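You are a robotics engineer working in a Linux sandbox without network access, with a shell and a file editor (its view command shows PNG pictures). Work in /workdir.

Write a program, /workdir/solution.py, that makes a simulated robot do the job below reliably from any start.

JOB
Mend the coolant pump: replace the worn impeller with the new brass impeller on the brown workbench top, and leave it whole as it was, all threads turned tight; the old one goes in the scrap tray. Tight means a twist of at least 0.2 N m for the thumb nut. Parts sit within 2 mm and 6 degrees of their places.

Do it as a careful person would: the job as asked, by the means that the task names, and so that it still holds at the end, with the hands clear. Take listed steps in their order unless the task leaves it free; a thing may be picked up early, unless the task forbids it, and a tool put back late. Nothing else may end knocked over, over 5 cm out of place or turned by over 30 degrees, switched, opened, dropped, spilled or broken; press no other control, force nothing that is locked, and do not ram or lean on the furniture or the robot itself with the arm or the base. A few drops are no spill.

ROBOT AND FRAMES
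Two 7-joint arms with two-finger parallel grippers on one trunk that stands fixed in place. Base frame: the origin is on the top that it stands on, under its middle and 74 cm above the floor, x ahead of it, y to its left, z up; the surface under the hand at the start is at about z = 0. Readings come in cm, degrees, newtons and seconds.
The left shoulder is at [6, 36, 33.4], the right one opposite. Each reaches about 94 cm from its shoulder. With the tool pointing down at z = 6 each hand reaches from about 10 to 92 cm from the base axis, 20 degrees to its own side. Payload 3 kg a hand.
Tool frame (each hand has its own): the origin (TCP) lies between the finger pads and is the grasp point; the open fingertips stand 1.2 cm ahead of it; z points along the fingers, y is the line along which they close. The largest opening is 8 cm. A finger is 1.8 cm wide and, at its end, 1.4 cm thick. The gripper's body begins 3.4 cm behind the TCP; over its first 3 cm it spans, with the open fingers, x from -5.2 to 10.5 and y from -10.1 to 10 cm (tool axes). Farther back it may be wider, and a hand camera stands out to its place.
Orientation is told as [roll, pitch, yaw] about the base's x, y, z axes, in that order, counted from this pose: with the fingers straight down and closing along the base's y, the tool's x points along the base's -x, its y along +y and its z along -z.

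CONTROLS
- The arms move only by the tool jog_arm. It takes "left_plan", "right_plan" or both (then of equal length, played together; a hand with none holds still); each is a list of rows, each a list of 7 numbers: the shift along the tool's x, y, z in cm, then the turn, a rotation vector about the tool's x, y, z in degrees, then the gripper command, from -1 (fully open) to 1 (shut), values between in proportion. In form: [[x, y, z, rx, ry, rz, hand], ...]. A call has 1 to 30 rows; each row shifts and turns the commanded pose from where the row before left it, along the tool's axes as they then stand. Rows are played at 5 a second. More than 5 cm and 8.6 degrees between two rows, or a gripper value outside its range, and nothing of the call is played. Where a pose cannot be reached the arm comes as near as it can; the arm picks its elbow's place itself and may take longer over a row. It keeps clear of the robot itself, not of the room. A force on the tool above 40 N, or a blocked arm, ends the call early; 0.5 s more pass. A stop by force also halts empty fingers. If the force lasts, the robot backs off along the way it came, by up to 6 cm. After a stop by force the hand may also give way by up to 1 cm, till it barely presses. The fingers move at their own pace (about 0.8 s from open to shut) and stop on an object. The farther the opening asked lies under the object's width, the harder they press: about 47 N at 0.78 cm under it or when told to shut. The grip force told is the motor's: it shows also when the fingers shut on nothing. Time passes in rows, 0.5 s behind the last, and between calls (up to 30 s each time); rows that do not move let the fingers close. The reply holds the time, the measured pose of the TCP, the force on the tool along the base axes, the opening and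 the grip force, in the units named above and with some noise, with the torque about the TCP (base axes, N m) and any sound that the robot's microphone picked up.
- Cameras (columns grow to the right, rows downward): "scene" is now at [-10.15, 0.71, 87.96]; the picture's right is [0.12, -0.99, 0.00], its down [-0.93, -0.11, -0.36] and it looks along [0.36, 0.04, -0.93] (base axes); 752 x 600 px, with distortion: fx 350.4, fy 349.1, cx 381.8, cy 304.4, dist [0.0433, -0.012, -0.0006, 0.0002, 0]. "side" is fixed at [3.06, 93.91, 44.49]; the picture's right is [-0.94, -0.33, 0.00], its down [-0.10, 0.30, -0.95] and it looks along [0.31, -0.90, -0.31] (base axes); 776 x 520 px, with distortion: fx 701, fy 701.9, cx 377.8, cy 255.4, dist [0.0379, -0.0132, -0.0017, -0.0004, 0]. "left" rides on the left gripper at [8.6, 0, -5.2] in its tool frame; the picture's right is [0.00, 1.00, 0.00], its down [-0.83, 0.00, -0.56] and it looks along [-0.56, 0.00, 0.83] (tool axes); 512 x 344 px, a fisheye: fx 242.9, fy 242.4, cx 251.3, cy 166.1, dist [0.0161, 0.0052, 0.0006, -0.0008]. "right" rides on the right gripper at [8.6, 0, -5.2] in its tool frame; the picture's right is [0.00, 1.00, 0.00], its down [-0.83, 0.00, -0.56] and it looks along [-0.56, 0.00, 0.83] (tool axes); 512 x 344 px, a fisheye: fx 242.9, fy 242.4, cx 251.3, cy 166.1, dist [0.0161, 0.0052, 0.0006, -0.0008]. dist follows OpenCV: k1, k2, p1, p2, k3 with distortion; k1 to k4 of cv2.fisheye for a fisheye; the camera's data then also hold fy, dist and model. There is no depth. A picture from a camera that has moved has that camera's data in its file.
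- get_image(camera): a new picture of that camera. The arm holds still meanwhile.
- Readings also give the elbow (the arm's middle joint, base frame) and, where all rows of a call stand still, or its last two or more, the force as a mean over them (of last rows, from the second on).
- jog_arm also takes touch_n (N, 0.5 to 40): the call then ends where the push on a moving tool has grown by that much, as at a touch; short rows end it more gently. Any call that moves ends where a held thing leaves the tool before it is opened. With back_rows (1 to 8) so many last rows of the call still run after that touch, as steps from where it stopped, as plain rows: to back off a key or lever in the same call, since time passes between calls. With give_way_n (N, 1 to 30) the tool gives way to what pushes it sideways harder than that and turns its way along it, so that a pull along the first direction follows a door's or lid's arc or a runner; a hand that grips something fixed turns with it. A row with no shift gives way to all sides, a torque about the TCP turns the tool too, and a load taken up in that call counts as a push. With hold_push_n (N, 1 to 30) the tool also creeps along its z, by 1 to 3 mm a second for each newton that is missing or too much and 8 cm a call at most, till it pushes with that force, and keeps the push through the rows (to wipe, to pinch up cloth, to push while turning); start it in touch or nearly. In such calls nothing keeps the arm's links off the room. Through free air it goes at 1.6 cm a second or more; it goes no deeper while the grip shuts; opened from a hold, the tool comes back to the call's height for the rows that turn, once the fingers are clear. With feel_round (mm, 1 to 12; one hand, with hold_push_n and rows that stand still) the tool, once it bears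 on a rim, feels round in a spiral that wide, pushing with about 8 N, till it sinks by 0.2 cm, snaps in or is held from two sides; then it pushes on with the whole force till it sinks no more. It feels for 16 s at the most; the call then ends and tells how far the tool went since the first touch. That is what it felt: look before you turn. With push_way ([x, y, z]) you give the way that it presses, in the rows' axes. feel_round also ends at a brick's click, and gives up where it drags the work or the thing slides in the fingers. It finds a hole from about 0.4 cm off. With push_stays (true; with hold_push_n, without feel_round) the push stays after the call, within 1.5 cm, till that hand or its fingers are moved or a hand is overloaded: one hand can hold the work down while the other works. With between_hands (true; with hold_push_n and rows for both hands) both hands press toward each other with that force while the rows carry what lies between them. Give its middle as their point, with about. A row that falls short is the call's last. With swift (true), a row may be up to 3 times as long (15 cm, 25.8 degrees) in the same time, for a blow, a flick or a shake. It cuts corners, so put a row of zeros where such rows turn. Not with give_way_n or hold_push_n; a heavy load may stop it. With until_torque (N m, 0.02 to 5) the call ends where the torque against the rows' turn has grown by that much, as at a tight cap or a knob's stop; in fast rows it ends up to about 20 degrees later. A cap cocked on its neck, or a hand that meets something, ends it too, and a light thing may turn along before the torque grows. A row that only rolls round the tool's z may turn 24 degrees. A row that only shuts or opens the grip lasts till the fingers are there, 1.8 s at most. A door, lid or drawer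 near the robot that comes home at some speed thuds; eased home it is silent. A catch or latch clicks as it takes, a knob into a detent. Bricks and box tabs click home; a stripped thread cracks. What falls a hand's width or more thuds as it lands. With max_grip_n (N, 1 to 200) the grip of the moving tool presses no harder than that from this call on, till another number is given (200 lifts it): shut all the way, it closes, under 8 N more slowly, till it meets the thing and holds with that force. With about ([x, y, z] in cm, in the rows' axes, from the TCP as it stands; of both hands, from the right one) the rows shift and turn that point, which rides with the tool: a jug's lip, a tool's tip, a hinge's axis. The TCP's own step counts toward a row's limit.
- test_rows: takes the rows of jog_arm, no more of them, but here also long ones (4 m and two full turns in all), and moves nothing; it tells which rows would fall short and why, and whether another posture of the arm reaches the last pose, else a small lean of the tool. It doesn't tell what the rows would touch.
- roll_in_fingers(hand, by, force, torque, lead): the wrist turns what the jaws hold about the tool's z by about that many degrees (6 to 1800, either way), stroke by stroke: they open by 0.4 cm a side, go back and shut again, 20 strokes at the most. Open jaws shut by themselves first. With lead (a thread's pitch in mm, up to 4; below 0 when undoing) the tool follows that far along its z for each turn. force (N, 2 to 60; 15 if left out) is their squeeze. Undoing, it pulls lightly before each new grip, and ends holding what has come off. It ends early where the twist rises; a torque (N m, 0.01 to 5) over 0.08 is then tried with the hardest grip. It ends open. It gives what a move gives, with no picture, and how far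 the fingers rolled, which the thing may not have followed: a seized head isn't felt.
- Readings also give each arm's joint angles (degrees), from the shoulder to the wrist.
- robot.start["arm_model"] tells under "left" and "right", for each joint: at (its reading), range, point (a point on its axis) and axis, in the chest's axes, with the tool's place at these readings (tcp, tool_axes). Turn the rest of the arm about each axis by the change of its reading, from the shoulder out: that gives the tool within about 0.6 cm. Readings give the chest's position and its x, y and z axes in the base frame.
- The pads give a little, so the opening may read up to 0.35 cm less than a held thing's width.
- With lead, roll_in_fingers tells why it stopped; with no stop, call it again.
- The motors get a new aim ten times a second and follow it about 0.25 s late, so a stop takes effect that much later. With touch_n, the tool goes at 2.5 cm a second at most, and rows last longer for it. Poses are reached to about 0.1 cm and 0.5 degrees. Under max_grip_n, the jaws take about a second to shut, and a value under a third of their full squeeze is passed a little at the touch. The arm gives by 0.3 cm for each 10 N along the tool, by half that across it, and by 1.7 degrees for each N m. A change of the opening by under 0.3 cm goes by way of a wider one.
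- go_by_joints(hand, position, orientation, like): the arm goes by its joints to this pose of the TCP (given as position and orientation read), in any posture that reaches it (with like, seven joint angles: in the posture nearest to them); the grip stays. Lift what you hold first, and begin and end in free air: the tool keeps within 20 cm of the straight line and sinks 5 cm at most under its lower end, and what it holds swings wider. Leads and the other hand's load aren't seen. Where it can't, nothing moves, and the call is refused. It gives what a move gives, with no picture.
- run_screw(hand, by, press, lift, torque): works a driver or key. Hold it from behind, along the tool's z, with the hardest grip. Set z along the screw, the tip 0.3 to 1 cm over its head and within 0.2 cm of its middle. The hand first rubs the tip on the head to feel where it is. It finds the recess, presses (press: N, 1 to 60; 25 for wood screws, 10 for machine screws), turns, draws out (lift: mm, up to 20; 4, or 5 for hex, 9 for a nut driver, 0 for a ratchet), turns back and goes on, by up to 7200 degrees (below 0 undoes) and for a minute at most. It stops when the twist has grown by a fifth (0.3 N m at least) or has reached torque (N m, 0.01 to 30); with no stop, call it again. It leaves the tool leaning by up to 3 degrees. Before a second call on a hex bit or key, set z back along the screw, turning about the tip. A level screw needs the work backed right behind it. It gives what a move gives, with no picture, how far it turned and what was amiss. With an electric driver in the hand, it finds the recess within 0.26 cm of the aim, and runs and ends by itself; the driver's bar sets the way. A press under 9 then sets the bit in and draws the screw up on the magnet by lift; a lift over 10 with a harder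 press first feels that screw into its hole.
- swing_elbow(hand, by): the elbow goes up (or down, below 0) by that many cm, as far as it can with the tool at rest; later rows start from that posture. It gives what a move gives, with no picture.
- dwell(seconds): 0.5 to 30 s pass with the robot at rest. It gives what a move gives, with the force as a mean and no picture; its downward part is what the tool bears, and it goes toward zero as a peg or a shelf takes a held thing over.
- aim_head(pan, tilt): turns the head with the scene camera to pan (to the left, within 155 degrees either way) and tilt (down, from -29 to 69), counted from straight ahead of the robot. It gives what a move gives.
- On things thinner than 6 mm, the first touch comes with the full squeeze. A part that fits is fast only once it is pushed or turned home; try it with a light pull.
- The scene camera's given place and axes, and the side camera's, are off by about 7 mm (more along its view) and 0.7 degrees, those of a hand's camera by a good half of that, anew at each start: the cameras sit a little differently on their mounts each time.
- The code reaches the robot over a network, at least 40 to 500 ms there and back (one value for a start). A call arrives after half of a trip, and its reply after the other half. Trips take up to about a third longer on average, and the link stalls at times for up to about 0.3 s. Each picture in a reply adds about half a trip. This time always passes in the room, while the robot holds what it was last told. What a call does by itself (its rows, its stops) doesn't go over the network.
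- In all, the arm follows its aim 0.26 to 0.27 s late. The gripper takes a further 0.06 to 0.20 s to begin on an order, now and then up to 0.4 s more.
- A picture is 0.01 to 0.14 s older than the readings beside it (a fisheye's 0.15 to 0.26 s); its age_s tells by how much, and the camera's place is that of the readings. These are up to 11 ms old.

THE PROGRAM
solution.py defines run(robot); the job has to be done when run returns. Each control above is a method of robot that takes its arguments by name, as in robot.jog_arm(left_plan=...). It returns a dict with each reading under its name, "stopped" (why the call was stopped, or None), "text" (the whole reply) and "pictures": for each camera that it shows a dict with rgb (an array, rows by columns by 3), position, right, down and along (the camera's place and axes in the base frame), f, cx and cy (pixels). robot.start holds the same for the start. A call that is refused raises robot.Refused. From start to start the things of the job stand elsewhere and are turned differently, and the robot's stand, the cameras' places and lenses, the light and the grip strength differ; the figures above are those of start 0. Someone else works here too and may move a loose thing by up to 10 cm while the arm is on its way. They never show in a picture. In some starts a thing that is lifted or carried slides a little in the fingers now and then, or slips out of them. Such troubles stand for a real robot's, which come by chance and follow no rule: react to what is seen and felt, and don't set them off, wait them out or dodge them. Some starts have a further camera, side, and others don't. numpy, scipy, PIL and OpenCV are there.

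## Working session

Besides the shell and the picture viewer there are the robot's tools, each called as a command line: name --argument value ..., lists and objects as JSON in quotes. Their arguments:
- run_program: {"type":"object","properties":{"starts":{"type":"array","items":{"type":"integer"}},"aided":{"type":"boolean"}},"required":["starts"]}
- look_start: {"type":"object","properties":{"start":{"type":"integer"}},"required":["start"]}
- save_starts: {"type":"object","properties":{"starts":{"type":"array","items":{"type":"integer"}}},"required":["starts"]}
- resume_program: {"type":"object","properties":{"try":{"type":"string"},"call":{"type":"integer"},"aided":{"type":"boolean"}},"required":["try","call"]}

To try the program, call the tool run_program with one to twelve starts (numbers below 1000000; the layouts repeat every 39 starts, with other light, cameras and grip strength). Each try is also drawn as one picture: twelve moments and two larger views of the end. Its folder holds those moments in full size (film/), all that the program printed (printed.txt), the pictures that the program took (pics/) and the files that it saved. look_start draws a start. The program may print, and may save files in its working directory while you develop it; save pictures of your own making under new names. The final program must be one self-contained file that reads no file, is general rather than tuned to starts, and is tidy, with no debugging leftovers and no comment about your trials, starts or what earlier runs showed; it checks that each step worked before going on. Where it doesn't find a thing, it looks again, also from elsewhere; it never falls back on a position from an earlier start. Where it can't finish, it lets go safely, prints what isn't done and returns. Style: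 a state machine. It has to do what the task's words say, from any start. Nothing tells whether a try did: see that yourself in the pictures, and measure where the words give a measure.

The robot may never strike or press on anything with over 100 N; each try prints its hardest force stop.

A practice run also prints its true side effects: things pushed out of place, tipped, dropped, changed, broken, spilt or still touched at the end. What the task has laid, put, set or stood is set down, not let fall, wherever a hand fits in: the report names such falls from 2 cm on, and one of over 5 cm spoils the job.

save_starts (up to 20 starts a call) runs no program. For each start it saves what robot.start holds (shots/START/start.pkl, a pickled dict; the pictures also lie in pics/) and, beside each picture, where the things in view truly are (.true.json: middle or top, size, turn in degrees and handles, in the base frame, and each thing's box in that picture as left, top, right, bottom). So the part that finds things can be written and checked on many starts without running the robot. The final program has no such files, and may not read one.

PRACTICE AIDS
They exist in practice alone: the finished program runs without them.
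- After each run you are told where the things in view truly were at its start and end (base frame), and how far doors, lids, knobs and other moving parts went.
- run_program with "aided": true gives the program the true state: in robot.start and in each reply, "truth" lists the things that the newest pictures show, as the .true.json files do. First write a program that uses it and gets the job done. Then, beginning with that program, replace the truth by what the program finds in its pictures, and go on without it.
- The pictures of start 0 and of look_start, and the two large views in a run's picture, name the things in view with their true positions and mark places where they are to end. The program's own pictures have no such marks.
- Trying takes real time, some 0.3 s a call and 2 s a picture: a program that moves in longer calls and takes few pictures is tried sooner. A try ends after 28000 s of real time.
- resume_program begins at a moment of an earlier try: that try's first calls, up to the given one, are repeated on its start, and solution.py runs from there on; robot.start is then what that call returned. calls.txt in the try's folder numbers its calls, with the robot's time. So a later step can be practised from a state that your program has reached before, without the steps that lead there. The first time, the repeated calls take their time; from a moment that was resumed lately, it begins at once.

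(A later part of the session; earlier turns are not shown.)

```bash
cd /workdir; cat src/a_vision.py
```

```text
"""Mend the coolant pump: take it apart, change the worn impeller for the new one, and put it together again.

Lengths are in cm and angles in degrees. A yaw is the direction in which the hand's side without the camera points.
"""
import re
from collections import Counter
from contextlib import suppress
from dataclasses import dataclass, replace
from enum import Enum, auto
from functools import cache
from itertools import product

import cv2
import numpy as np
from scipy.ndimage import gaussian_filter1d
from scipy.optimize import least_squares
from scipy.spatial.transform import Rotation

STUD = 5.2                  # from the shaft to either stud
PORT = 5.7                  # from the shaft to the brass port at the pump's side
STUD_TOP = 9.1
SHAFT_TOP = 6.1
NUT_SEAT = 7.9              # foot of a tight nut
THREAD_TOP = 8.5            # foot of a nut that rests on the start of its thread
PITCH = 0.1
PLATE = (8.5, 7.5)          # half sizes of the pump's plate, along and across the line of the studs
PLATE_TOP = 0.55
TRAY = (6.5, 5.0)           # half sizes of the scrap tray
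TRAY_FLOOR = 0.4
TRAY_RIM = 3.0
CARRY = 13.5                # height of the TCP at which a held part passes over the pump
LOOKOUT = 30.0              # height of the TCP for a wide look
HIGH = 42.0                 # height of the TCP at which the whole arm passes over everything
REACH = (31.0, 77.0)        # from an arm's base, with the fingers pointing down
EASY_REACH = 68.0           # up to here the elbow stays high
LEANS = np.arange(-30, 51, 10)      # with which the hand's body stays off the bench; above 0 its camera goes up
MEETING = (42.0, 0.0, 45.0)         # where one hand gives a part to the other
FAINT, SURE = 0.35, 0.55            # how well a lost part has to fit the views: at least, and to end the search
NUT_PLAY = 3.6              # opening at which the fingers turn freely round a nut
FIRM = 60                   # N, more than the gripper has
TIGHTEN = 0.32              # N m to which a nut is turned
PROOF = 0.27                # N m that it then has to stand without turning on


@dataclass(frozen=True)
class Kind:
    """What a kind of part looks like and how it is held. Heights count from its foot."""
    name: str
    tubes: tuple            # (inner radius, outer radius, bottom, top) of what it is made of, the widest first
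    rings: tuple            # (radius, height) of the round edges that are plainest from above
    face: tuple             # colour, inner radius, outer radius and height of its coloured face
    grip: float             # height of the TCP while it is held
    width: float            # between the pads
    period: float           # turn after which it is gripped alike

    @property
    def radius(self):
        return self.tubes[0][1]

    @property
    def height(self):
        return max(tube[3] for tube in self.tubes)

    @property
    def perch(self):
        return self.grip - self.height / 2

    @property
    def opening(self):
        return self.width + 1.4

    def depth(self, rise):
        """How far it reaches below its middle when its axis rises by that share (1: upright, -1: upside down)."""
        return np.max([(self.height / 2 - z) * rise + outer * np.sqrt(abs(1 - rise ** 2))
                       for _, outer, *ends in self.tubes for z in ends], 0)


NUT = Kind('thumb nut', ((0.3, 1.33, 0.7, 1.6), (0.3, 0.65, 0, 0.7)),
           ((1.32, 1.6),), ('brass', 0.5, 1.3, 1.5), 1.75, 2.62, 30)
COVER = Kind('cover', ((0, 2.85, 0, 1.3), (0, 1.7, 1.3, 2.6)),
             ((1.7, 2.3), (2.85, 1.3)), ('teal', 2.0, 2.8, 1.3), 1.7, 5.65, 180)
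CHAMBER = Kind('chamber', ((2.65, 2.87, 0, 2.2), (0.62, 2.62, 2.1, 2.5)),
               ((0.62, 2.5), (2.87, 2.5)), ('shiny', 0.9, 2.4, 2.5), 1.75, 5.73, 30)
IMPELLER = Kind('impeller', ((0.55, 2.35, 0, 0.2), (0.55, 0.93, 0.2, 1.7)),
                ((0.55, 1.7), (2.35, 0.15)), ('brass', 0.0, 2.2, 0.5), 2.2, 1.86, 60)
WORN = replace(IMPELLER, name='worn impeller', rings=((0.55, 1.7), (0.93, 1.7)), face=('dull', 0.0, 2.2, 0.5), period=30)
STACK = ((IMPELLER, 2.25), (CHAMBER, 2.2), (IMPELLER, 4.45), (CHAMBER, 4.4), (COVER, 6.6))    # kinds and their feet


class Trouble(Exception):
    """A step did not work."""


class Lost(Trouble):
    """The held part has left the fingers."""


# Geometry

def heading(degrees):
    """The level unit vector (or vectors) at an angle."""
    angle = np.radians(degrees)
    return np.stack([np.cos(angle), np.sin(angle)], -1)


def bearing(vector):
    return np.degrees(np.arctan2(vector[..., 1], vector[..., 0]))


def length(vector):
    return np.linalg.norm(vector, axis=-1)


def unit(vector):
    return vector / (length(vector)[..., None] + 1e-9)


def frame(axis):
    """Three unit vectors at right angles, as rows; the last one is along axis."""
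    first = unit(np.cross([0.001, 1, 0.002], axis))
    return np.array([first, np.cross(unit(axis), first), unit(axis)])


def wrap(angle, period=360.0):
    return (angle + period / 2) % period - period / 2


def at_height(xy, z):
    xy = np.asarray(xy, float)
    return np.concatenate([xy, np.broadcast_to(z, xy.shape[:-1])[..., None]], -1)


def in_box(xy, yaw, half_sizes, extra=0.0):
    return (abs(xy @ heading(yaw)) < half_sizes[0] + extra) & (abs(xy @ heading(yaw + 90)) < half_sizes[1] + extra)


def placed(discs, xy, yaw):
    """The middles and radii of discs (ahead, aside, radius) that go with a hand, or many, at xy."""
    ahead, aside, radii = np.array(discs, float).T
    xy, yaw = np.asarray(xy)[..., None, :], np.asarray(yaw)[..., None]
    return xy + ahead[:, None] * heading(yaw) + aside[:, None] * heading(yaw + 90), radii


class Grid:
    """Square cells on a level plane; rows run along x, columns along y."""

    def __init__(self, centre, half, cell):
        steps = np.arange(-round(half / cell), round(half / cell) + 1) * cell
        self.cell = cell
        self.xy = np.asarray(centre, float) + np.stack(np.meshgrid(steps, steps, indexing='ij'), -1)

    def index(self, xy):
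        index = np.rint((np.asarray(xy) - self.xy[0, 0]) / self.cell).astype(int).clip(0, len(self.xy) - 1)
        return index[..., 0], index[..., 1]

    def read(self, layer, xy):
        return layer[self.index(xy)]

    def best(self, score):
        index = np.unravel_index(np.argmax(score), score.shape)
        return self.xy[index], float(score[index])

    def within(self, xy, reach):
        return length(self.xy - xy) <= reach

    def paint(self, discs, xy, yaw):
        middles, radii = placed(discs, xy, yaw)
        return (length(self.xy[:, :, None] - middles) <= radii).any(-1)

    def distances(self, mask):
        return cv2.distanceTransform((~mask).astype(np.uint8), cv2.DIST_L2, 5) * self.cell

    def gap(self, mask, discs, xy, yaw=0.0):
        """The least distance from the discs to the mask."""
        middles, radii = placed(discs, xy, yaw)
        return (self.read(self.distances(mask), middles) - radii).min(-1)

    def offsets(self, reach):
        return Grid((0, 0), reach, self.cell).xy

    @staticmethod
    def match(layer, kernel):
        if kernel.ndim == 3:
            return sum(Grid.match(layer[..., k], kernel[..., k]) for k in range(kernel.shape[2]))
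        return cv2.filter2D(layer.astype(np.float32), -1, kernel.astype(np.float32), borderType=cv2.BORDER_CONSTANT)

    def share(self, mask, inner, outer):
        """For each cell, how much of the ring round it is in the mask."""
        distance = length(self.offsets(outer))
        ring = (distance >= inner) & (distance <= outer)
        return self.match(mask, ring / ring.sum())


# Seeing

def tint(blue, light):
    """How much bluer a colour is than the bench in a shadow that deep."""
    return blue - 0.7 * np.clip(light, -0.6, 0.1)


COLOURS = {
    'bench': lambda red, blue, light: (abs(red) < 0.13) & (abs(tint(blue, light)) < 0.2) & (abs(light + 0.25) < 0.7),
    'brass': lambda red, blue, light: (abs(red) < 0.35) & ((tint(blue, light) < -0.3) | (blue < 0.1) & (light > 0.45)),
    'teal': lambda red, blue, light: (red < -0.42) & (blue > 0.15),
    'red': lambda red, blue, light: (red > 0.28) & (blue > -0.15),
    'steel': lambda red, blue, light: (red > -0.5) & (red < -0.08) & (blue > 0.17),
    'dull': lambda red, blue, light: (abs(red) < 0.3) & (blue > -0.3) & (light < 0.2),
    'shiny': lambda *colour: COLOURS['steel'](*colour) | COLOURS['dull'](*colour),
}


def grain(patch, cell, faint=0.4):
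    """For each cell, a vector at twice the angle of the way across its edge; it is up to 1 long where that is clear."""
    dx, dy = np.gradient(cv2.GaussianBlur(patch, (0, 0), 0.8), cell, axis=(0, 1))
    xx, xy, yy = (dx * dx).sum(-1), (dx * dy).sum(-1), (dy * dy).sum(-1)
    return np.stack([xx - yy, 2 * xy], -1) / (xx + yy + faint)[..., None]


class View:
    """A picture and its camera. Colours are logarithms, counted from the bench top's brown."""

    def __init__(self, picture, mount=(0,) * 6):
        self.picture = picture
        self.remount(mount)
        log = np.log(cv2.GaussianBlur(picture['rgb'].astype(np.float32), (0, 0), 0.6) + 6)
        self.colour = np.stack([log[..., 0] - log[..., 1], log[..., 2] - log[..., 1], log[..., 1]], -1)
        seen = self.colour if picture['model'] == 'fisheye' else self.sample(Grid((25, 0), 30, 0.5).xy, 0)
        brown = seen[(seen[..., 0] > 0.1) & (seen[..., 0] < 0.5) & (seen[..., 1] < -0.18) & (seen[..., 1] > -0.75)]
        self.colour -= np.median(brown, 0) if len(brown) > 500 else np.float32([0.23, -0.36, 4.5])

    def remount(self, mount):
        """Correct the camera's given place by a shift and a rotation vector in its own axes."""
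        axes = np.array([self.picture[name] for name in ('right', 'down', 'along')], float).T
        self.origin = np.array(self.picture['position']) + axes @ mount[:3]
        self.axes = axes @ Rotation.from_rotvec(mount[3:]).as_matrix()

    def project(self, xy, z):
        x, y, depth = np.moveaxis((at_height(xy, z) - self.origin) @ self.axes, -1, 0)
        k = self.picture['dist']
        if self.picture['model'] == 'fisheye':
            across = np.hypot(x, y) + 1e-9
            angle = np.arctan2(across, depth)
            scale = angle * np.polyval([*k[::-1], 1], angle ** 2) / across
            u, v = x * scale, y * scale
        else:
            x, y = (np.clip(side / np.maximum(depth, 1e-3), -1.6, 1.6) for side in (x, y))
            square = x * x + y * y
            scale = np.polyval([k[4], k[1], k[0], 1], square)
            u = x * scale + 2 * k[2] * x * y + k[3] * (square + 2 * x * x)
            v = y * scale + 2 * k[3] * x * y + k[2] * (square + 2 * y * y)
        return np.stack([self.picture['f'] * u + self.picture['cx'], self.picture['fy'] * v + self.picture['cy']], -1)

    def sample(self, xy, z):
        """The colours seen at a table of points; black outside the picture."""
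        pixels = self.project(xy, z).astype(np.float32)
        return cv2.remap(self.colour, pixels, None, cv2.INTER_LINEAR, borderValue=(-0.2, 0.0, -2.7))

    def shows(self, name, xy, z):
        return COLOURS[name](*np.moveaxis(self.sample(xy, z), -1, 0))

    def share(self, grid, name, inner, outer, z):
        return grid.share(self.shows(name, grid.xy, z), inner, outer)

    def circles(self, grid, radius, z):
        """For each cell, how well an edge runs round it at this radius and height (up to 1)."""
        offsets = grid.offsets(radius + 3 * grid.cell)
        ring = np.exp(-0.5 * ((length(offsets) - radius) / grid.cell) ** 2)
        waves = heading(2 * bearing(offsets)) * ring[..., None] / ring.sum()
        return grid.match(grain(self.sample(grid.xy, z), grid.cell), waves)

    def edges(self, xy, z, ways, reach):
        """From each point, how far along its way the strongest edge lies, and how clear that is (up to 1)."""
        steps = np.linspace(-reach, reach, 33)
        lines = self.sample(xy[:, None] + steps[:, None] * ways[:, None], np.reshape(z, (-1, 1)))
        edge = cv2.GaussianBlur(length(np.gradient(lines, steps, axis=1)), (7, 1), 0)
        offset = steps[np.argmax(edge, 1)]
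        inside = (abs(self.project(xy, z) / self.colour.shape[1::-1] - 0.5) < 0.49).all(-1)
        return offset, np.minimum(edge.max(1) / 2.0, 1) * (abs(offset) < reach) * inside

    def fit_circle(self, xy, radius, z):
        """The middle of a level circle near xy."""
        ways = heading(np.arange(0, 360, 5))
        model = np.c_[ways, np.ones(len(ways))]
        for reach in (0.2, 0.14, 0.12):
            offset, clear = self.edges(xy + radius * ways, z, ways, reach)
            weight = clear
            for scale in (0.12, 0.08, 0.05, 0.04, 0.04):
                shift = np.linalg.solve((model.T * weight) @ model + np.diag([1, 1, 3]), (model.T * weight) @ offset)
                weight = clear / (1 + ((offset - model @ shift) / scale) ** 2) ** 2
            xy = xy + shift[:2]
        return xy


def enough(share, needed):
    return np.minimum(share / needed, 1)


def likeness(view, grid, kind, foot):
    """For each cell, how much it looks like the middle of such a part (up to 1)."""
    colour, inner, outer, z = kind.face
    edges = np.min([view.circles(grid, radius, foot + height) for radius, height in kind.rings], 0)
    return edges * enough(view.share(grid, colour, inner, outer, foot + z), 0.4)


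def locate(view, kind, near, reach, foot=0.0, taken=()):
    """The middle of an upright part within reach of near, but not at a taken place; None if there is none."""
    grid = Grid(near, reach + kind.radius + 0.5, 0.08)
    score = likeness(view, grid, kind, foot) * grid.within(near, reach)
    for place in taken:
        score[grid.within(place, 2.0)] = 0
    xy, match = grid.best(score)
    if match < (0.5 if kind is NUT else 0.35):
        return None
    return np.mean([view.fit_circle(xy, radius, foot + z) for radius, z in kind.rings], 0)


def bore_yaw(view, xy, foot):
    """The direction of a flat of an impeller's six-sided bore."""
    angles = np.arange(0, 360, 3)
    rings = xy + np.linspace(0.42, 0.72, 7)[:, None, None] * heading(angles)
    light = np.exp(view.sample(rings, foot + IMPELLER.height)[..., 2]).mean(0)
    return bearing(light @ heading(6 * angles)) / 6


def lug_line(view, xy, foot):
    """The middle between the cover's two lugs, and the direction of the line through them."""
    angles = np.arange(0, 180, 1.0)
    spokes = xy + np.r_[np.linspace(-6, -4.4, 9), np.linspace(4.4, 6, 9)][:, None, None] * heading(angles)
    yaw = bearing(view.shows('teal', spokes, foot + 1.3).mean(0) ** 2 @ heading(2 * angles)) / 2
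    first, second = (view.fit_circle(xy + side * STUD * heading(yaw), 0.9, foot + 1.3) for side in (-1, 1))
    return (first + second) / 2, bearing(second - first)


def nut_pair(view, near):
    """The middle between the pump's two nuts and the direction of the line through them, or None."""
    grid = Grid(near, 13, 0.1)
    nuts = likeness(view, grid, NUT, NUT_SEAT)
    middles = Grid(near, 6, 0.1)
    pairs = [(*middles.best(np.minimum(*(grid.read(nuts, middles.xy + side * STUD * heading(yaw)) for side in (-1, 1)))),
              yaw) for yaw in range(180)]
    xy, match, yaw = max(pairs, key=lambda pair: pair[1])
    return (xy, yaw) if match > 0.3 else None


def pump_outline(xy, yaw, eye):
    """Points on the edges of the pump's plate and nuts as seen from eye: places, heights and outward ways."""
    sides = np.repeat(heading(np.arange(0, 360, 90)), 14, 0)
    along = np.tile(np.linspace(-0.9, 0.9, 14), 4)[:, None] * sides[:, ::-1]
    ring = heading(np.arange(0, 360, 15))
    nuts = [[side * STUD, 0] + NUT.rings[0][0] * ring for side in (-1, 1)]
    turn = heading(np.array([yaw, yaw + 90]))
    points, ways = xy + np.vstack([(sides + along) * PLATE, *nuts]) @ turn, np.vstack([sides, ring, ring]) @ turn
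    heights = np.where(((eye[:2] - points) * ways).sum(-1) > 0, 0.0, PLATE_TOP)
    heights[len(sides):] = NUT_SEAT + NUT.height
    return points, heights, ways


def adjust(views, xy, yaw):
    """Fit the pump's place and the hand camera's mount to views of it; also the share of its edges that agree."""
    def outlines(guess):
        for view in views:
            view.remount(guess[3:])
            yield view, *pump_outline(guess[:2], guess[2], np.array(view.picture['position']))

    def misfits(guess):
        pixels = [((view.project(points, z) - seen) * across).sum(-1) * clear
                  for (view, points, z, _), (seen, across, clear) in zip(outlines(guess), found)]
        return np.r_[np.concatenate(pixels) / (2 * reach), guess[3:6] / 0.3, guess[6:] / 0.005]

    guess = np.r_[xy, yaw, np.zeros(6)]
    for reach in (1.2, 0.8, 0.5, 0.3, 0.2):
        found = []
        for view, points, z, ways in outlines(guess):
            offset, clear = view.edges(points, z, ways, reach)
            points = points + offset[:, None] * ways
            seen = view.project(points, z)
            along = view.project(points + 0.01 * ways[:, ::-1] * [1, -1], z) - seen
            found.append((seen, heading(bearing(along) + 90), clear))
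        guess = least_squares(misfits, guess, loss='cauchy', x_scale=[0.1, 0.1, 1] + [0.1] * 3 + [0.005] * 3).x
    clear = np.concatenate([clear for *_, clear in found]) > 0.3
    return guess[:2], guess[2], guess[3:], np.mean(clear & (abs(misfits(guess)[:-6]) < 2.5))


def spot_pump(view, grid):
    """Teal on a dark plate, with brass on top and bare bench round it."""
    plate = grid.share(view.shows('steel', grid.xy, 0.6) | view.shows('teal', grid.xy, 0.6), 4, 7)
    xy, match = grid.best(plate * enough(view.share(grid, 'teal', 0, 4, 4), 0.5)
                          * enough(view.share(grid, 'bench', 12, 14, 0), 0.6)
                          * enough(view.share(grid, 'brass', 4, 6.5, 9), 0.03))
    return xy if match > 0.5 else None


def spot_tray(view, grid):
    """The middle of the scrap tray and the direction of its length, or None. It may be partly hidden."""
    red = view.shows('red', grid.xy, 0.0) & view.shows('red', grid.xy, TRAY_RIM)
    bare = view.shows('bench', grid.xy, 0.0) | view.shows('bench', grid.xy, TRAY_RIM)
    offsets, fits = grid.offsets(length(TRAY) + 2), []
    for yaw in range(0, 180, 5):
        inside = in_box(offsets, yaw, TRAY)
        around = in_box(offsets, yaw, TRAY, 1.5) & ~inside
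        score = grid.match(1.0 * red - 2.0 * bare, inside) - grid.match(2.0 * red - 0.1 * bare, around)
        fits.append((*grid.best(score / inside.sum()), yaw))
    xy, match, yaw = max(fits, key=lambda fit: fit[1])
    return (xy, yaw) if match > 0.2 else None


def spot_parts(view, grid, kind, allowed):
    """The likeliest places of a loose part: small patches on the bench, first those of its colour."""
    score = (1 - view.share(grid, 'bench', 0, kind.radius, 0.7)) * allowed
    score *= enough(view.share(grid, 'bench', kind.radius + 1, kind.radius + 2.5, 0), 0.7) ** 2
    score *= 0.4 + 0.6 * enough(view.share(grid, kind.face[0], 0, kind.radius, 0.7), 0.5)
    places = []
    while len(places) < 3 and score.max() > 0.2:
        places.append(grid.best(score)[0])
        score[grid.within(places[-1], 5)] = 0
    return places


# Seeing a part that has fallen

AXES = np.array([at_height(np.sin(np.radians(tilt)) * heading(way), np.cos(np.radians(tilt))) for tilt in range(0, 181, 10)
                 for way in np.linspace(0, 360, max(1, round(36 * np.sin(np.radians(tilt)))), endpoint=False)])


@cache
def contour(kind, aspect):
    """The edges that a part shows to an eye that many degrees off its axis, towards x: points, ways along, weights."""
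    ring, edges = heading(np.arange(0, 360, 6)), {}
    for inner, outer, bottom, top in kind.tubes:
        for radius, z in ((inner, bottom), (inner, top), (outer, bottom), (outer, top)):
            edges[radius, z] = np.c_[at_height(radius * ring, z), at_height(ring[:, ::-1] * [-1, 1], 0),
                                     np.full(len(ring), radius ** 0.5 / len(ring))]
        edges[outer] = [(0, side * outer, z, 0, 0, 1, (top - bottom) / outer ** 0.5 / (20 * np.pi))
                        for side in (-1, 1) for z in np.linspace(bottom, top, 10)]
    points, ways, weights = np.split(np.vstack(list(edges.values())), [3, 6], 1)
    rays = points[:, None] + np.arange(0.3, 6, 0.05)[:, None] * heading(90 - aspect) @ np.eye(3)[::2]
    radius, z, rim = length(rays[..., :2]), rays[..., 2], 0.1 * (1 - ways[:, 2:])
    hidden = np.any([(radius > inner - rim) & (radius < outer + rim) & (z > bottom) & (z < top)
                     for inner, outer, bottom, top in kind.tubes], (0, 2))
    return points[~hidden] - [0, 0, kind.height / 2], ways[~hidden], weights[~hidden, 0] / kind.radius ** 0.5


def pose_scores(view, kind, near, middles, slack):
    """For each of the AXES and each of some middles round near, how well such a part fits a view."""
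    cell = kind.radius / 16
    grid, stamp = Grid((0, 0), 2.5 * kind.radius, cell), Grid((0, 0), 1.3 * kind.radius, cell)
    axes, distance = frame(view.origin - near), length(view.origin - near)

    def flat(offsets):
        local = offsets @ axes.T
        return local[..., :2] / (1 - local[..., 2:] / distance)

    plane = near + grid.xy @ axes[:2]
    field = cv2.GaussianBlur(grain(view.sample(plane[..., :2], plane[..., 2]), cell, 1.5 / kind.radius ** 2), (0, 0), 0.4)
    colour = enough(grid.share(view.shows(kind.face[0], plane[..., :2], plane[..., 2]), 0, 0.85 * kind.radius), 0.35)
    cells, blur = grid.index(flat(middles - near)), np.ones((2 * round(slack / cell) + 1,) * 2)
    for axis in AXES:
        points, ways, weights = contour(kind, 5 * round(np.degrees(np.arccos(np.clip(axis @ axes[2], -1, 1))) / 5))
        aside = unit(np.cross(axis, axes[2]))
        turn = np.array([np.cross(aside, axis), aside, axis])
        ways = ways @ turn @ axes[:2].T
        weights = weights * length(ways)
        kernel = np.zeros(stamp.xy.shape)
        np.add.at(kernel, stamp.index(flat(points @ turn)), -heading(2 * bearing(ways)) * weights[:, None])
        yield cv2.dilate(grid.match(field, kernel) - 0.3 * weights.sum() - 0.8 * (1 - colour), blur)[cells]


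def fit_pose(views, kind, near, vacant, floors, slack):
    """The middle and axis of a part that lies any way up within its radius of near, and how well that fits.

    It is taken to lie where vacant allows, most likely flat on one of the floors. The views may be off by slack.
    """
    steps = np.linspace(-kind.radius, kind.radius, 33)
    middles = near + np.stack(np.meshgrid(steps, steps, steps[abs(steps) < 2]), -1).reshape(-1, 3)
    middles = middles[vacant(middles)]
    poses = []
    for axis, *fits in zip(AXES, *(pose_scores(view, kind, near, middles, slack) for view in views)):
        afloat = abs(middles[:, 2] - kind.depth(axis[2]) - np.array(floors)[:, None]).min(0)
        score = np.mean(fits, 0) - 0.4 * np.clip(afloat - 0.1, 0, 0.5) + 0.06 * (abs(axis[2]) > 0.999)
        poses.append((middles[score.argmax()], axis, float(score.max())))
    return max(poses, key=lambda pose: pose[2])


def spot_strays(views, kind, near, vacant, count):
    """The likeliest places of a fallen part, where the views agree on its colour and its round rim."""
    def signs(view, z):
        colour = view.shows(kind.face[0], grid.xy, z) & ~view.shows('bench', grid.xy, z)
        return view.circles(grid, kind.radius, z) + 0.6 * grid.share(colour, 0, 0.8 * kind.radius)

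    grid = Grid(near, 30, 0.2)
    heights = np.r_[np.arange(0.3, 3, 0.6), np.arange(3.5, 12, 1.0)]
    scores = np.array([np.mean([signs(view, z) for view in views], 0) for z in heights])
    points = np.array([at_height(grid.xy, z) for z in np.maximum(heights, kind.height / 2 + 0.3)])
    scores *= vacant(points)
    places = []
    while len(places) < count and scores.max() > 0.3:
        places.append(points[np.unravel_index(np.argmax(scores), scores.shape)])
        scores[length(points - places[-1]) < max(2.5, 1.3 * kind.radius)] = 0
    return places


def lug_way(views, middle, axis):
    """The direction of the line through the lugs of a cover that lies any way up."""
    ways = heading(np.arange(0, 360, 3)) @ frame(axis)[:2]
    spokes = middle - 0.2 * axis + np.linspace(3.3, 6, 10)[:, None, None] * ways
    teal = np.mean([view.shows('teal', spokes[..., :2], spokes[..., 2]) for view in views], (0, 1)).reshape(2, -1)
    return ways[np.argmax(gaussian_filter1d(teal.prod(0) ** 2, 2, mode='wrap'))]
```

```bash
cd /workdir; cat src/z_dev.py; cat dev/ed.py; cat dev/thaw.py; cat dev/t22.py
```

```text
from d_job import *
#---


# ---- development hook
import pickle, os, time, copy
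RESUME = None
T0 = time.time()
np.set_printoptions(precision=2, suppress=True, linewidth=200)
LOG = open('log.txt', 'w', buffering=1)
def log(*a): print(*a, file=LOG)
_print = print
def print(*a, **k):
    if 'file' in k: return _print(*a, **k)
    _print(*a); _print('PRINT', *a, file=LOG)

class Spy:
    def __init__(s, robot): s.__dict__.update(r=robot, n=0, truth=[], t=0, start=robot.start, Refused=robot.Refused, pics=0)
    def __getattr__(s, name):
        def call(**kw):
            if time.time() - T0 > 1500 or s.n > 2500: raise SystemExit('watchdog')
            out = getattr(s.r, name)(**kw); s.n += 1
            s.t = out.get('t', s.t)
            if out.get('truth') and name == 'get_image': s.truth = out['truth']
            side = 'left' if 'left_plan' in kw else 'right' if 'right_plan' in kw else kw.get('hand')
            if name == 'get_image':
                p = dict(out['pictures'][kw['camera']]); p['rgb'] = cv2.imencode('.png', p['rgb'])[1]
                pickle.dump(dict(pic=p, truth=out.get('truth'), mount=JOB.arm.mount if kw['camera'] != 'scene' else np.zeros(6), state=STATE, part=JOB.part and JOB.part.kind.name), open(f'v{s.n:04d}.pkl', 'wb'))
                log(f'  {s.n} image {kw["camera"]}')
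            elif name == 'aim_head': pass
            elif name == 'test_rows': log(f'  {s.n} test {len(kw[side+"_plan"])}', str(out.get(f'{side} hand would fall short'))[:150])
            elif side:
                g = lambda k: out.get(f'{side}_{k}')
                extra = [l for l in out['text'].split('\n') if l and not l.startswith(('left_', 'right_', 'left joints', 'right joints', 'chest', 'head', 't:', 'stopped'))]
                log(f'  {s.n} t{s.t} {name[:4]}{len(kw.get(side+"_plan", []))}', ' '.join(f'{k[:5]}={v}' for k, v in kw.items() if k in ('touch_n', 'until_torque', 'hold_push_n', 'max_grip_n', 'feel_round')),
                    g('position'), g('orientation'), 'F', g('mean force') or g('ft_force'), 'Tz', g('wrist_torque')[2], 'gap', g('finger_gap'), g('finger_force'), 'el', [round(v) for v in g('elbow')], 'STOP ' + out['stopped'][:40] if out['stopped'] else '', ' '.join(extra)[:160])
            return out
        return call

NAMES = {'thumb nut': 'thumb nut', 'cover': 'suction cover', 'chamber': 'stage chamber', 'impeller': 'brass impeller', 'worn impeller': 'worn impeller'}
def true_of(kind, xy):
    L = [t for t in SPY.truth or [] if t['name'] == NAMES[kind.name] and 'centre' in t]
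    return min(L, key=lambda t: length(np.array(t['centre'][:2]) - xy)) if L else None

_look_for = Job.look_for
def look_for(s, part, near, z, *a, **k):
    ok = _look_for(s, part, near, z, *a, **k); t = true_of(part.kind, part.xy if ok else near)
    if t: log('SEEN', SPY.n, part.kind.name, z, ok, 'err', part.xy - t['centre'][:2] if ok else None, 'yaw', round(wrap(part.yaw - t['yaw'] - (s.stack[0].seat[3] - s.pump_yaw if part.kind is IMPELLER else 0), part.kind.period), 1), 'true', t['centre'], t['tilt'])
    else: log('SEEN', SPY.n, part.kind.name, z, ok, part.xy)
    return ok
Job.look_for = look_for
_adjust = adjust
def adjust(sightings, xy, yaw):
    out = _adjust(sightings, xy, yaw); t = true_of(COVER, xy)
    log('ADJUST', len(sightings), out[0], round(out[1], 2), out[2][:3], np.degrees(out[2][3:]), round(out[3], 2), t and t['centre']); return out

def run(robot):
    global JOB, SPY, STATE
    SPY = Spy(robot); state = State.SURVEY
    if RESUME and robot.start['t'] > 0:
        d = pickle.load(open(RESUME, 'rb')); JOB = thaw(d); state = State[d['state']]; SPY.n = d['n']
    else: JOB = Job(SPY)
    while state is not State.DONE:
        STATE = state.name
        if time.time() - T0 > 1500: raise SystemExit('watchdog')
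        if state is State.CHOOSE or state is State.MAP: pickle.dump(freeze(JOB, state), open(f's{SPY.n:04d}.pkl', 'wb'))
        if state is not State.CHOOSE: log('==', state.name, JOB.part and JOB.part.kind.name, 'call', SPY.n, 't', SPY.t, 'cpu', round(time.process_time()))
        state = JOB.step(state)

import io
class P(pickle.Pickler):
    def persistent_id(s, o):
        if o is SPY: return 'spy'
        if isinstance(o, Kind): return ('kind', o.name)
        if isinstance(o, Enum): return ('enum', type(o).__name__, o.name)
        if isinstance(o, type) and o.__name__ in ('Job', 'Arm', 'Part', 'Bench', 'Grid', 'View'): return ('class', o.__name__)
    def reducer_override(s, o):
        if type(o).__name__ in ('Job', 'Arm', 'Part', 'Bench', 'Grid', 'View'):
            d = dict(o.__dict__)
            if 'reply' in d: d['reply'] = {k: v for k, v in d['reply'].items() if k != 'pictures'}
            import copyreg; return copyreg._reconstructor, (type(o), object, None), d
        return NotImplemented
class U(pickle.Unpickler):
    def persistent_load(s, i):
        if i == 'spy': return SPY
        if i[0] == 'kind': return {k.name: k for k in (NUT, COVER, CHAMBER, IMPELLER, WORN)}[i[1]]
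        if i[0] == 'enum': return globals()[i[1]][i[2]]
        return globals()[i[1]]
import zlib
def freeze(job, state):
    b = io.BytesIO(); P(b).dump(job); return dict(job=zlib.compress(b.getvalue(), 1), state=state.name, n=SPY.n)
def thaw(d):
    job = U(io.BytesIO(zlib.decompress(d['job']))).load()
    for k, v in Job(SPY).__dict__.items(): job.__dict__.setdefault(k, v)
    for a in (job.arm, job.other):
        for k, v in Arm(SPY, a.side).__dict__.items(): a.__dict__.setdefault(k, v)
        a.reply = SPY.start
    return job


MODE = None
RNG = np.random.default_rng(int(abs(time.time() * 1000) + os.getpid()) % 2 ** 32)
deg = lambda a: round(float(np.degrees(np.arccos(np.clip(a[2], -1, 1)))))

_sighting = Job.sighting
def sighting(s, views, near):
    sc, lie = _sighting(s, views, near); t = true_of(s.part.kind, lie[0, :2])
    log('SIGHT', SPY.n, round(sc, 2), lie[0], deg(lie[1]), 'lug', round(bearing(lie[2])), 'true', t and (t['centre'], t['tilt'], t['yaw'], 'err', round(length(lie[0] - t['centre']), 2)))
    return sc, lie
Job.sighting = sighting
_take = Job.take
def take(s, lie):
    _take(s, lie)
    if STATE in ('RETRIEVE', 'HAND_OVER'): log('TAKE', s.arm.side, s.arm.pose, s.part.hold[0], s.part.hold[1], s.arm.reading('finger_gap'))
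Job.take = take

if MODE and MODE.startswith('drop'):
    DROPPED = set()
    _park, _fit = Job.park, Job.fit
    def let_fall(s, goal):
        arm, part = s.arm, s.part
        way = arm.route(goal); rows = arm.rows(arm.pose, way, 4); k = int(RNG.uniform(0.1, 0.75) * len(rows))
        if MODE == 'dropflip':
            arm.move(*way[:-1], way[-1] + [0, 0, 8, 0, 0, 0]); arm.travel(upright(arm.pose[:2], 21, arm.azimuth(arm.pose[:2])))
            turn = [[0, 0, 0, 0, -RNG.uniform(60, 105) / 16, 0, 1.0]] * 16
            if arm.first_short(turn) == 16:
                arm.jog(turn); arm.holding = False; arm.grip = -1.0; arm.jog([arm.row()] * 4); arm.jog([[0, 0, 0, 0, -r[4], 0, -1] for r in turn])
            else: arm.holding = False; arm.grip = -1.0; arm.jog([arm.row()] * 4)
        else:
            rows = rows[:k] + [r[:6] + [arm.grip_for(part.kind.width + 1.5)] for r in rows[k:k + 6]]
            arm.holding = False; arm.jog(rows)
        arm.grip = 1.0; arm.jog([arm.row()])
        log('DROP', part.kind.name, k, len(rows), arm.pose[:2] - s.pump)
        s.troubles[:] = []
        raise Lost('injected')
    def park(s):
        part = s.part
        if id(part) not in DROPPED:
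            DROPPED.add(id(part))
            if RNG.random() < 0.7:
                if part.spot is None: s.plan_spots()
                goal = part.resting(part.spot[0], 0.0, part.spot[1])
                if s.arm.route(goal): let_fall(s, goal)
        return _park(s)
    Job.park = park
    _scrap = Job.scrap
    def scrap(s):
        if id(s.part) not in DROPPED:
            DROPPED.add(id(s.part))
            goal = next((g for g in s.tray_poses()[:6] if s.arm.route(g)), None)
            if goal is not None: let_fall(s, goal)
        return _scrap(s)
    Job.scrap = scrap
    _choose = Job.choose
    def choose(s):
        state = _choose(s)
        if MODE != 'dropall' and state is State.PICK and s.part is s.new: log('END OF DROPS'); return State.DONE
        return state
    Job.choose = choose
J='/workdir/src/d_job.py'; A='/workdir/src/c_arm.py'; V='/workdir/src/a_vision.py'; B='/workdir/src/b_bench.py'; Z='/workdir/src/z_dev.py'
def sub(f,a,b,n=1):
    s=open(f).read(); assert s.count(a)>=1,(f,a); s=s.replace(a,b) if n==0 else s.replace(a,b,n); open(f,'w').write(s)
def between(f,a,b,new):
    s=open(f).read(); i=s.index(a); j=s.index(b,i); open(f,'w').write(s[:i]+new+s[j:])
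import sys,pickle,io,zlib; sys.path.insert(0,'/workdir/src')
import d_job; from d_job import *
class U(pickle.Unpickler):
    def persistent_load(s, i):
        if i == 'spy': return None
        if i[0] == 'kind': return {k.name: k for k in (NUT, COVER, CHAMBER, IMPELLER, WORN)}[i[1]]
        if i[0] == 'enum': return getattr(d_job,i[1])[i[2]]
        return getattr(d_job,i[1])
def thaw(f): return U(io.BytesIO(zlib.decompress(pickle.load(open(f,'rb'))['job']))).load()
import sys,time,glob; from rain import *
from thaw import *
class R: pass
def views_of(c,k): return [View(d['pic'],d['mount']) for d in (vload(f"{c['run']}/v{n:04d}.pkl") for n in c[k])]
def job_of(c):
    S=sorted(glob.glob(c['run']+'/s0*.pkl')); s=[f for f in S if int(f[-8:-4])<c['wide'][0]][-1]; j=thaw(s)
    for a in (j.arm,j.other):
        a.ready=a.base+36*heading(20*a.sign); a.holding=False
    j.worker.rest=j.worker.ready; j.scrapper=j.worker
    j.port=j.pump+PORT*max(heading(j.pump_yaw+np.array([-90,90])),key=lambda h:h[0])
    for p in j.parts: p.misses=0
    sc=[f for f in sorted(glob.glob(c['run']+'/v00*.pkl')) if pickle.load(open(f,'rb'))['state']=='MAP']
    v=next(View(d['pic']) for d in map(vload,sc) if d['pic']['model']!='fisheye')
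    loose=[(IMPELLER,j.new.xy)]; spots=[p.spot for p in j.parts]
    j.part.place=Place.LOST; places=[p.place for p in j.parts]
    j.draw_map(v)
    for p,sp in zip(j.parts,spots): p.spot=sp
    return j
def one(a):
    i,c=a; t=c['true']; T=np.array(t['centre']); t0=time.time(); j=job_of(c); part=j.part; kind=part.kind
    V=views_of(c,'wide'); S=[j.sighting(V,p) for p in spot_strays(V,kind,np.array(c['lost']),j.vacant,5)]
    o=f"{i} {kind.name[:6]} t{t['tilt']} z{T[2]} "+' '.join(f"*{s:.2f}({np.degrees(np.arccos(l[1,2])):.0f})" if length(l[0]-T)<1.5 else f"{s:.2f}{(l[0]-at_height(j.pump,0)).round()}{np.degrees(np.arccos(l[1,2])):.0f}" if s>0.3 else '.' for s,l in S)
    k='low' if c.get('low') else 'wide'
    s,l=j.sighting(views_of(c,k),T+0.3); o+=f" | {k} {s:.2f}({np.degrees(np.arccos(l[1,2])):.0f}) e{length(l[0]-T):.1f}"
    if kind is COVER: o+=f" lug{wrap(bearing(l[2])-t['yaw'],180):.0f}"
    part.lie=l; part.xy=l[0,:2]; t1=time.time()
    G=j.grips(j.worker) or j.grips(j.helper); t2=time.time()
    if not G: return o+' NO GRIP'
    g,w,op=G[0]; part.hold=into_tool(g,l); part.place=Place.HAND; j.arm.reply[j.arm.side+'_finger_gap']=w
    o+=f" grip z{g[2]:.1f} lean{g[4]:.0f} w{w:.1f}+{op-w:.1f} a{part.hold[1].round(1)}"
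    if part.passes(part.hold): o+=' PASS'; part.hold=into_tool(g*[1,1,1,1,0,0],part.under(g)); j.arm,j.other=j.other,j.arm
    P=j.standing_poses()
    if P: q,give=P[0]; o+=f" set {(q[:2]-j.pump).round()} z{q[2]:.1f} lean{q[4]:.0f} give{give:.1f} ->{np.degrees(np.arccos(np.clip(out_of_tool(q,part.hold)[1,2],-1,1))):.0f}"
    else: o+=' NO ROOM'
    return o+f" {t1-t0:.0f}/{t2-t1:.0f}/{time.time()-t2:.0f}s"
if __name__=='__main__':
    from multiprocessing import Pool
    cv2.setNumThreads(1); np.set_printoptions(precision=1,suppress=True)
    L=[(i,c) for i,c in enumerate(cases()) if c['true']['centre'][2]>0 and (len(sys.argv)<2 or c['kind'][:4] in sys.argv or str(i) in sys.argv)]
    for l in Pool(2).imap(one,L): print(l,flush=True)
```

```bash
cd /workdir; awk '$1>=195 && $1<=262 || /^==|^PRINT|^SIGHT/' runs/032_start4/log.txt | awk '/^  19[5-9] /{f=1} f{print} /^  262 /{exit}' | cut -c1-230
```

```text
  195 image left
SIGHT 195 0.15 [ 27.58 -16.11   1.27] 180 lug 6 true ([21.1, 0.0, 1.3], 0, -66.0, 'err', np.float64(17.37))
SIGHT 195 0.94 [21.16  0.11  1.24] 0 lug 114 true ([21.1, 0.0, 1.3], 0, -66.0, 'err', np.float64(0.14))
SIGHT 195 0.15 [ 27.36 -14.91   4.54] 180 lug 168 true ([21.1, 0.0, 1.3], 0, -66.0, 'err', np.float64(16.49))
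SIGHT 195 0.19 [ 30.7  -18.24   4.72] 150 lug 140 true ([21.1, 0.0, 1.3], 0, -66.0, 'err', np.float64(20.89))
SIGHT 195 0.06 [ 29.41 -17.37   2.49] 120 lug 170 true ([21.1, 0.0, 1.3], 0, -66.0, 'err', np.float64(19.3))
  196 test 9 None
  197 t393.4 jog_30  [21.49, -0.64, 30.05] [0.0, 0.1, 120.7] F [0.3, -0.6, -0.3] Tz 0.01 gap 0.01 30.3 el [15, 45, 63]  
  198 t396.2 jog_11  [21.13, 0.23, 14.6] [0.0, -0.1, 100.6] F [0.0, 0.0, 0.7] Tz 0.0 gap 0.01 30.5 el [13, 33, 65]  
  199 t397.0 jog_1  [21.13, 0.22, 14.62] [0.0, 0.0, 100.6] F [0.25, -0.18, -0.18] Tz 0.01 gap 0.01 30.2 el [13, 34, 65]  
  200 image left
  201 test 3 None
  202 t400.5 jog_14  [21.16, 0.06, 14.42] [-0.1, -0.2, -179.7] F [0.8, -0.2, 0.0] Tz 0.02 gap 0.01 30.3 el [11, 32, 65]  
  203 t401.2 jog_1  [21.15, 0.05, 14.43] [-0.1, -0.2, -179.7] F [0.01, 0.12, 0.24] Tz -0.01 gap 0.01 30.5 el [11, 32, 65]  
  204 image left
  205 test 3 None
  206 t404.8 jog_14  [21.11, 0.07, 14.47] [0.0, 0.2, -100.0] F [-0.3, -0.5, -0.2] Tz 0.01 gap 0.01 30.0 el [10, 32, 66]  
  207 t405.5 jog_1  [21.13, 0.06, 14.46] [0.0, 0.2, -100.1] F [-0.13, -0.23, 0.2] Tz 0.01 gap 0.01 29.4 el [10, 32, 66]  
  208 image left
SIGHT 208 1.09 [21.16  0.11  1.24] 0 lug 114 true ([21.1, 0.0, 1.3], 0, -66.0, 'err', np.float64(0.14))
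== RETRIEVE cover call 208 t 405.5 cpu 47
  209 test 2 None
  210 t409.1 jog_1  [21.24, 0.13, 13.59] [-0.1, -0.2, -100.1] F [0.1, 0.5, -0.1] Tz 0.02 gap 0.01 30.4 el [10, 31, 66]  
  211 t410.5 jog_1  [21.23, 0.12, 13.59] [-0.1, -0.3, -100.1] F [0.39, -0.07, -0.09] Tz 0.01 gap 7.88 0.1 el [10, 31, 66]  
  212 t414.8 jog_19 touch=4 [21.19, 0.16, 4.06] [0.1, 0.0, -100.4] F [0.2, 0.4, 0.2] Tz 0.05 gap 7.88 0.1 el [7, 19, 61]  
  213 t417.2 jog_9 touch=4 [21.24, 0.11, 1.71] [0.1, 0.0, -100.4] F [-0.1, 0.5, -0.1] Tz -0.04 gap 7.88 0.0 el [8, 17, 60]  
  214 t418.9 jog_1 max_g=60 [21.23, 0.08, 1.67] [0.2, 0.4, -100.7] F [-0.11, 0.19, 0.29] Tz -0.01 gap 5.7 40.6 el [8, 16, 60]  
  215 t423.5 jog_20  [21.16, 0.09, 13.45] [0.2, 0.4, -100.7] F [0.3, -0.1, -1.2] Tz -0.03 gap 5.7 40.3 el [10, 31, 65]  
== STAND_UP cover call 215 t 423.5 cpu 47
  216 test 2 None
  217 t426.1 jog_6  [22.46, 0.4, 13.52] [0.0, -0.1, -90.7] F [-0.2, -0.6, -0.4] Tz -0.03 gap 5.7 40.4 el [10, 31, 65]  
  218 t431.1 jog_22 touch=4 [22.51, 0.45, 2.74] [0.0, -0.1, -90.2] F [0.7, -0.3, -1.8] Tz 0.04 gap 5.7 41.0 el [8, 18, 60]  
  219 t432.9 jog_6 touch=4 [22.5, 0.45, 1.69] [0.0, -0.1, -90.2] F [0.5, -0.6, -1.2] Tz -0.04 gap 5.7 39.7 el [9, 16, 59]  
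  220 t433.8 jog_1  [22.5, 0.45, 1.69] [0.0, -0.1, -90.2] F [0.36, 0.2, -0.16] Tz 0.01 gap 7.12 0.2 el [9, 16, 59]  
  221 t435.4 jog_5  [22.44, 0.52, 4.6] [0.0, -0.1, -90.2] F [0.2, -0.7, -0.4] Tz 0.03 gap 7.12 0.0 el [8, 19, 62]  
== SEARCH cover call 221 t 435.4 cpu 48
  222 test 8 None
  223 t442.0 jog_30  [22.53, 0.45, 30.02] [-0.1, -0.2, 127.6] F [-0.4, 0.5, 0.2] Tz -0.02 gap 7.12 0.1 el [23, 48, 59]  the left forearm leant on something, up to 27 N
  224 t443.6 jog_6  [22.56, 0.44, 30.04] [-0.2, -0.3, 126.9] F [-0.1, -0.5, 0.4] Tz 0.03 gap 7.12 0.0 el [22, 47, 59] STOP stopped in row 2 (left hand): the arm wa the left forearm leant on something, up to 51 N hardest press of b
  225 test 5 None
  226 t448.4 jog_21  [26.26, -12.93, 42.04] [0.0, 0.1, -97.5] F [0.1, 0.3, -0.3] Tz 0.01 gap 7.12 0.1 el [10, 32, 65]  hardest press of base, trunk or arm so far: 51 N stops so far: 1
  227 t451.4 jog_12  [55.15, -9.64, 41.93] [-0.1, 0.0, -73.0] F [0.1, 0.6, 0.6] Tz -0.01 gap 7.12 0.0 el [15, 17, 58]  hardest press of base, trunk or arm so far: 51 N stops so far: 1
  229 image scene
  230 t455.6 jog_12  [26.24, -13.02, 42.02] [0.1, -0.2, -97.4] F [-0.2, 0.2, -0.4] Tz -0.06 gap 7.12 0.0 el [11, 32, 66]  hardest press of base, trunk or arm so far: 51 N stops so far: 1
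  231 test 6 None
  232 t461.6 jog_25  [22.16, 0.02, 30.53] [0.0, 0.1, 108.7] F [0.3, 0.5, 0.6] Tz -0.01 gap 7.12 0.2 el [22, 47, 60] STOP stopped in row 24 (left hand): the arm w the left forearm leant on something, up to 33 N hardest press of bas
  233 test 3 None
  234 t465.0 jog_14  [26.62, -2.44, 29.99] [0.0, 0.3, -171.8] F [0.1, 0.3, 0.4] Tz 0.01 gap 7.12 0.1 el [16, 42, 64]  hardest press of base, trunk or arm so far: 51 N stops so far: 2
  235 t465.8 jog_1  [26.62, -2.43, 29.99] [0.0, 0.3, -171.8] F [-0.15, 0.21, -0.14] Tz 0.02 gap 7.12 0.1 el [16, 42, 64]  hardest press of base, trunk or arm so far: 51 N stops so far: 2
  236 image left
  237 test 3 None
  238 t469.3 jog_14  [26.5, -2.36, 29.94] [-0.2, -0.1, -91.9] F [-0.4, 0.1, 0.6] Tz 0.0 gap 7.12 0.2 el [12, 41, 65]  hardest press of base, trunk or arm so far: 51 N stops so far: 2
  239 t470.1 jog_1  [26.49, -2.37, 29.95] [-0.2, -0.1, -92.0] F [0.23, 0.17, -0.22] Tz 0.01 gap 7.12 0.0 el [12, 41, 65]  hardest press of base, trunk or arm so far: 51 N stops so far: 2
  240 image left
  241 test 4 None
  242 t473.8 jog_15  [26.62, -2.37, 29.99] [0.1, 0.2, -11.8] F [-0.3, -0.4, -0.2] Tz -0.03 gap 7.12 0.0 el [9, 39, 66]  hardest press of base, trunk or arm so far: 51 N stops so far: 2
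  243 t474.5 jog_1  [26.62, -2.37, 29.99] [0.1, 0.2, -11.9] F [0.27, 0.27, 0.29] Tz -0.02 gap 7.12 0.1 el [9, 39, 66]  hardest press of base, trunk or arm so far: 51 N stops so far: 2
  244 image left
SIGHT 244 0.22 [ 28.59 -16.2    1.81] 180 lug 162 true ([22.5, 0.3, 1.3], 0, -55.0, 'err', np.float64(17.6))
SIGHT 244 0.22 [ 27.39 -14.54   4.54] 180 lug 165 true ([22.5, 0.3, 1.3], 0, -55.0, 'err', np.float64(15.95))
SIGHT 244 0.79 [22.56  0.4   1.24] 0 lug 123 true ([22.5, 0.3, 1.3], 0, -55.0, 'err', np.float64(0.13))
SIGHT 244 0.2 [ 28.7  -16.15   1.42] 180 lug 159 true ([22.5, 0.3, 1.3], 0, -55.0, 'err', np.float64(17.58))
SIGHT 244 0.06 [ 29.19 -13.23   7.54] 160 lug 157 true ([22.5, 0.3, 1.3], 0, -55.0, 'err', np.float64(16.33))
  245 test 9 None
  246 t493.0 jog_30  [22.86, 0.12, 30.01] [-0.2, 0.3, 122.0] F [0.7, -0.4, 0.3] Tz 0.06 gap 7.12 0.2 el [22, 47, 60]  hardest press of base, trunk or arm so far: 51 N stops so far: 2
  247 t495.3 jog_11  [22.67, 0.33, 29.9] [-0.5, 0.3, 106.4] F [-0.6, 0.7, -0.5] Tz -0.01 gap 7.12 0.0 el [22, 48, 59] STOP stopped in row 4 (left hand): the arm wa the left forearm leant on something, up to 58 N hardest press of b
  248 test 4 None
  249 t499.8 jog_15  [44.02, -30.94, 29.93] [-0.2, -0.1, -170.7] F [-1.0, 0.4, 0.0] Tz -0.01 gap 7.12 0.0 el [17, 9, 47]  hardest press of base, trunk or arm so far: 58 N stops so far: 3
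  250 t500.6 jog_1  [44.0, -30.95, 29.94] [-0.2, -0.1, -170.3] F [-0.05, -0.15, -0.33] Tz -0.04 gap 7.12 0.0 el [17, 9, 47]  hardest press of base, trunk or arm so far: 58 N stops so far: 3
  251 image left
  252 test 3 None
  253 t504.1 jog_14  [44.11, -30.93, 30.08] [-0.1, -0.2, -90.6] F [-0.3, 1.2, 1.0] Tz -0.01 gap 7.12 0.0 el [16, 8, 47]  hardest press of base, trunk or arm so far: 58 N stops so far: 3
  254 t504.8 jog_1  [44.12, -30.93, 30.1] [-0.1, -0.2, -90.7] F [0.17, -0.29, 0.16] Tz 0.02 gap 7.12 0.0 el [16, 8, 47]  hardest press of base, trunk or arm so far: 58 N stops so far: 3
  255 image left
  256 test 4 None
  257 t508.6 jog_15  [44.1, -30.94, 29.98] [0.0, -0.3, -10.1] F [-0.6, 0.2, 0.2] Tz 0.03 gap 7.12 0.1 el [16, 8, 46]  hardest press of base, trunk or arm so far: 58 N stops so far: 3
  258 t509.3 jog_1  [44.11, -30.93, 29.98] [0.0, -0.3, -10.1] F [0.4, -0.04, 0.12] Tz -0.01 gap 7.12 0.1 el [16, 8, 46]  hardest press of base, trunk or arm so far: 58 N stops so far: 3
  259 image left
SIGHT 259 0.2 [ 34.   -20.37   2.1 ] 140 lug 18 true ([22.5, 0.3, 1.3], 0, -55.0, 'err', np.float64(23.67))
SIGHT 259 0.25 [ 34.   -21.33   5.08] 90 lug 90 true ([22.5, 0.3, 1.3], 0, -55.0, 'err', np.float64(24.78))
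SIGHT 259 0.17 [ 35.6  -22.04   7.54] 90 lug 90 true ([22.5, 0.3, 1.3], 0, -55.0, 'err', np.float64(26.63))
SIGHT 259 -0.07 [ 75.93 -19.98   2.79] 40 lug 42 true ([22.5, 0.3, 1.3], 0, -55.0, 'err', np.float64(57.17))
SIGHT 259 0.13 [ 33.31 -22.21   1.24] 180 lug 51 true ([22.5, 0.3, 1.3], 0, -55.0, 'err', np.float64(24.98))
  260 test 5 None
  261 t526.0 jog_24  [30.15, 2.57, 30.11] [0.2, -0.1, -164.0] F [0.5, -0.1, 0.8] Tz -0.01 gap 7.12 0.0 el [17, 47, 62]  hardest press of base, trunk or arm so far: 58 N stops so far: 3
  262 t526.8 jog_1  [30.15, 2.57, 30.11] [0.2, -0.1, -163.9] F [0.17, -0.1, 0.27] Tz 0.02 gap 7.12 0.0 el [17, 47, 62]  hardest press of base, trunk or arm so far: 58 N stops so far: 3
```

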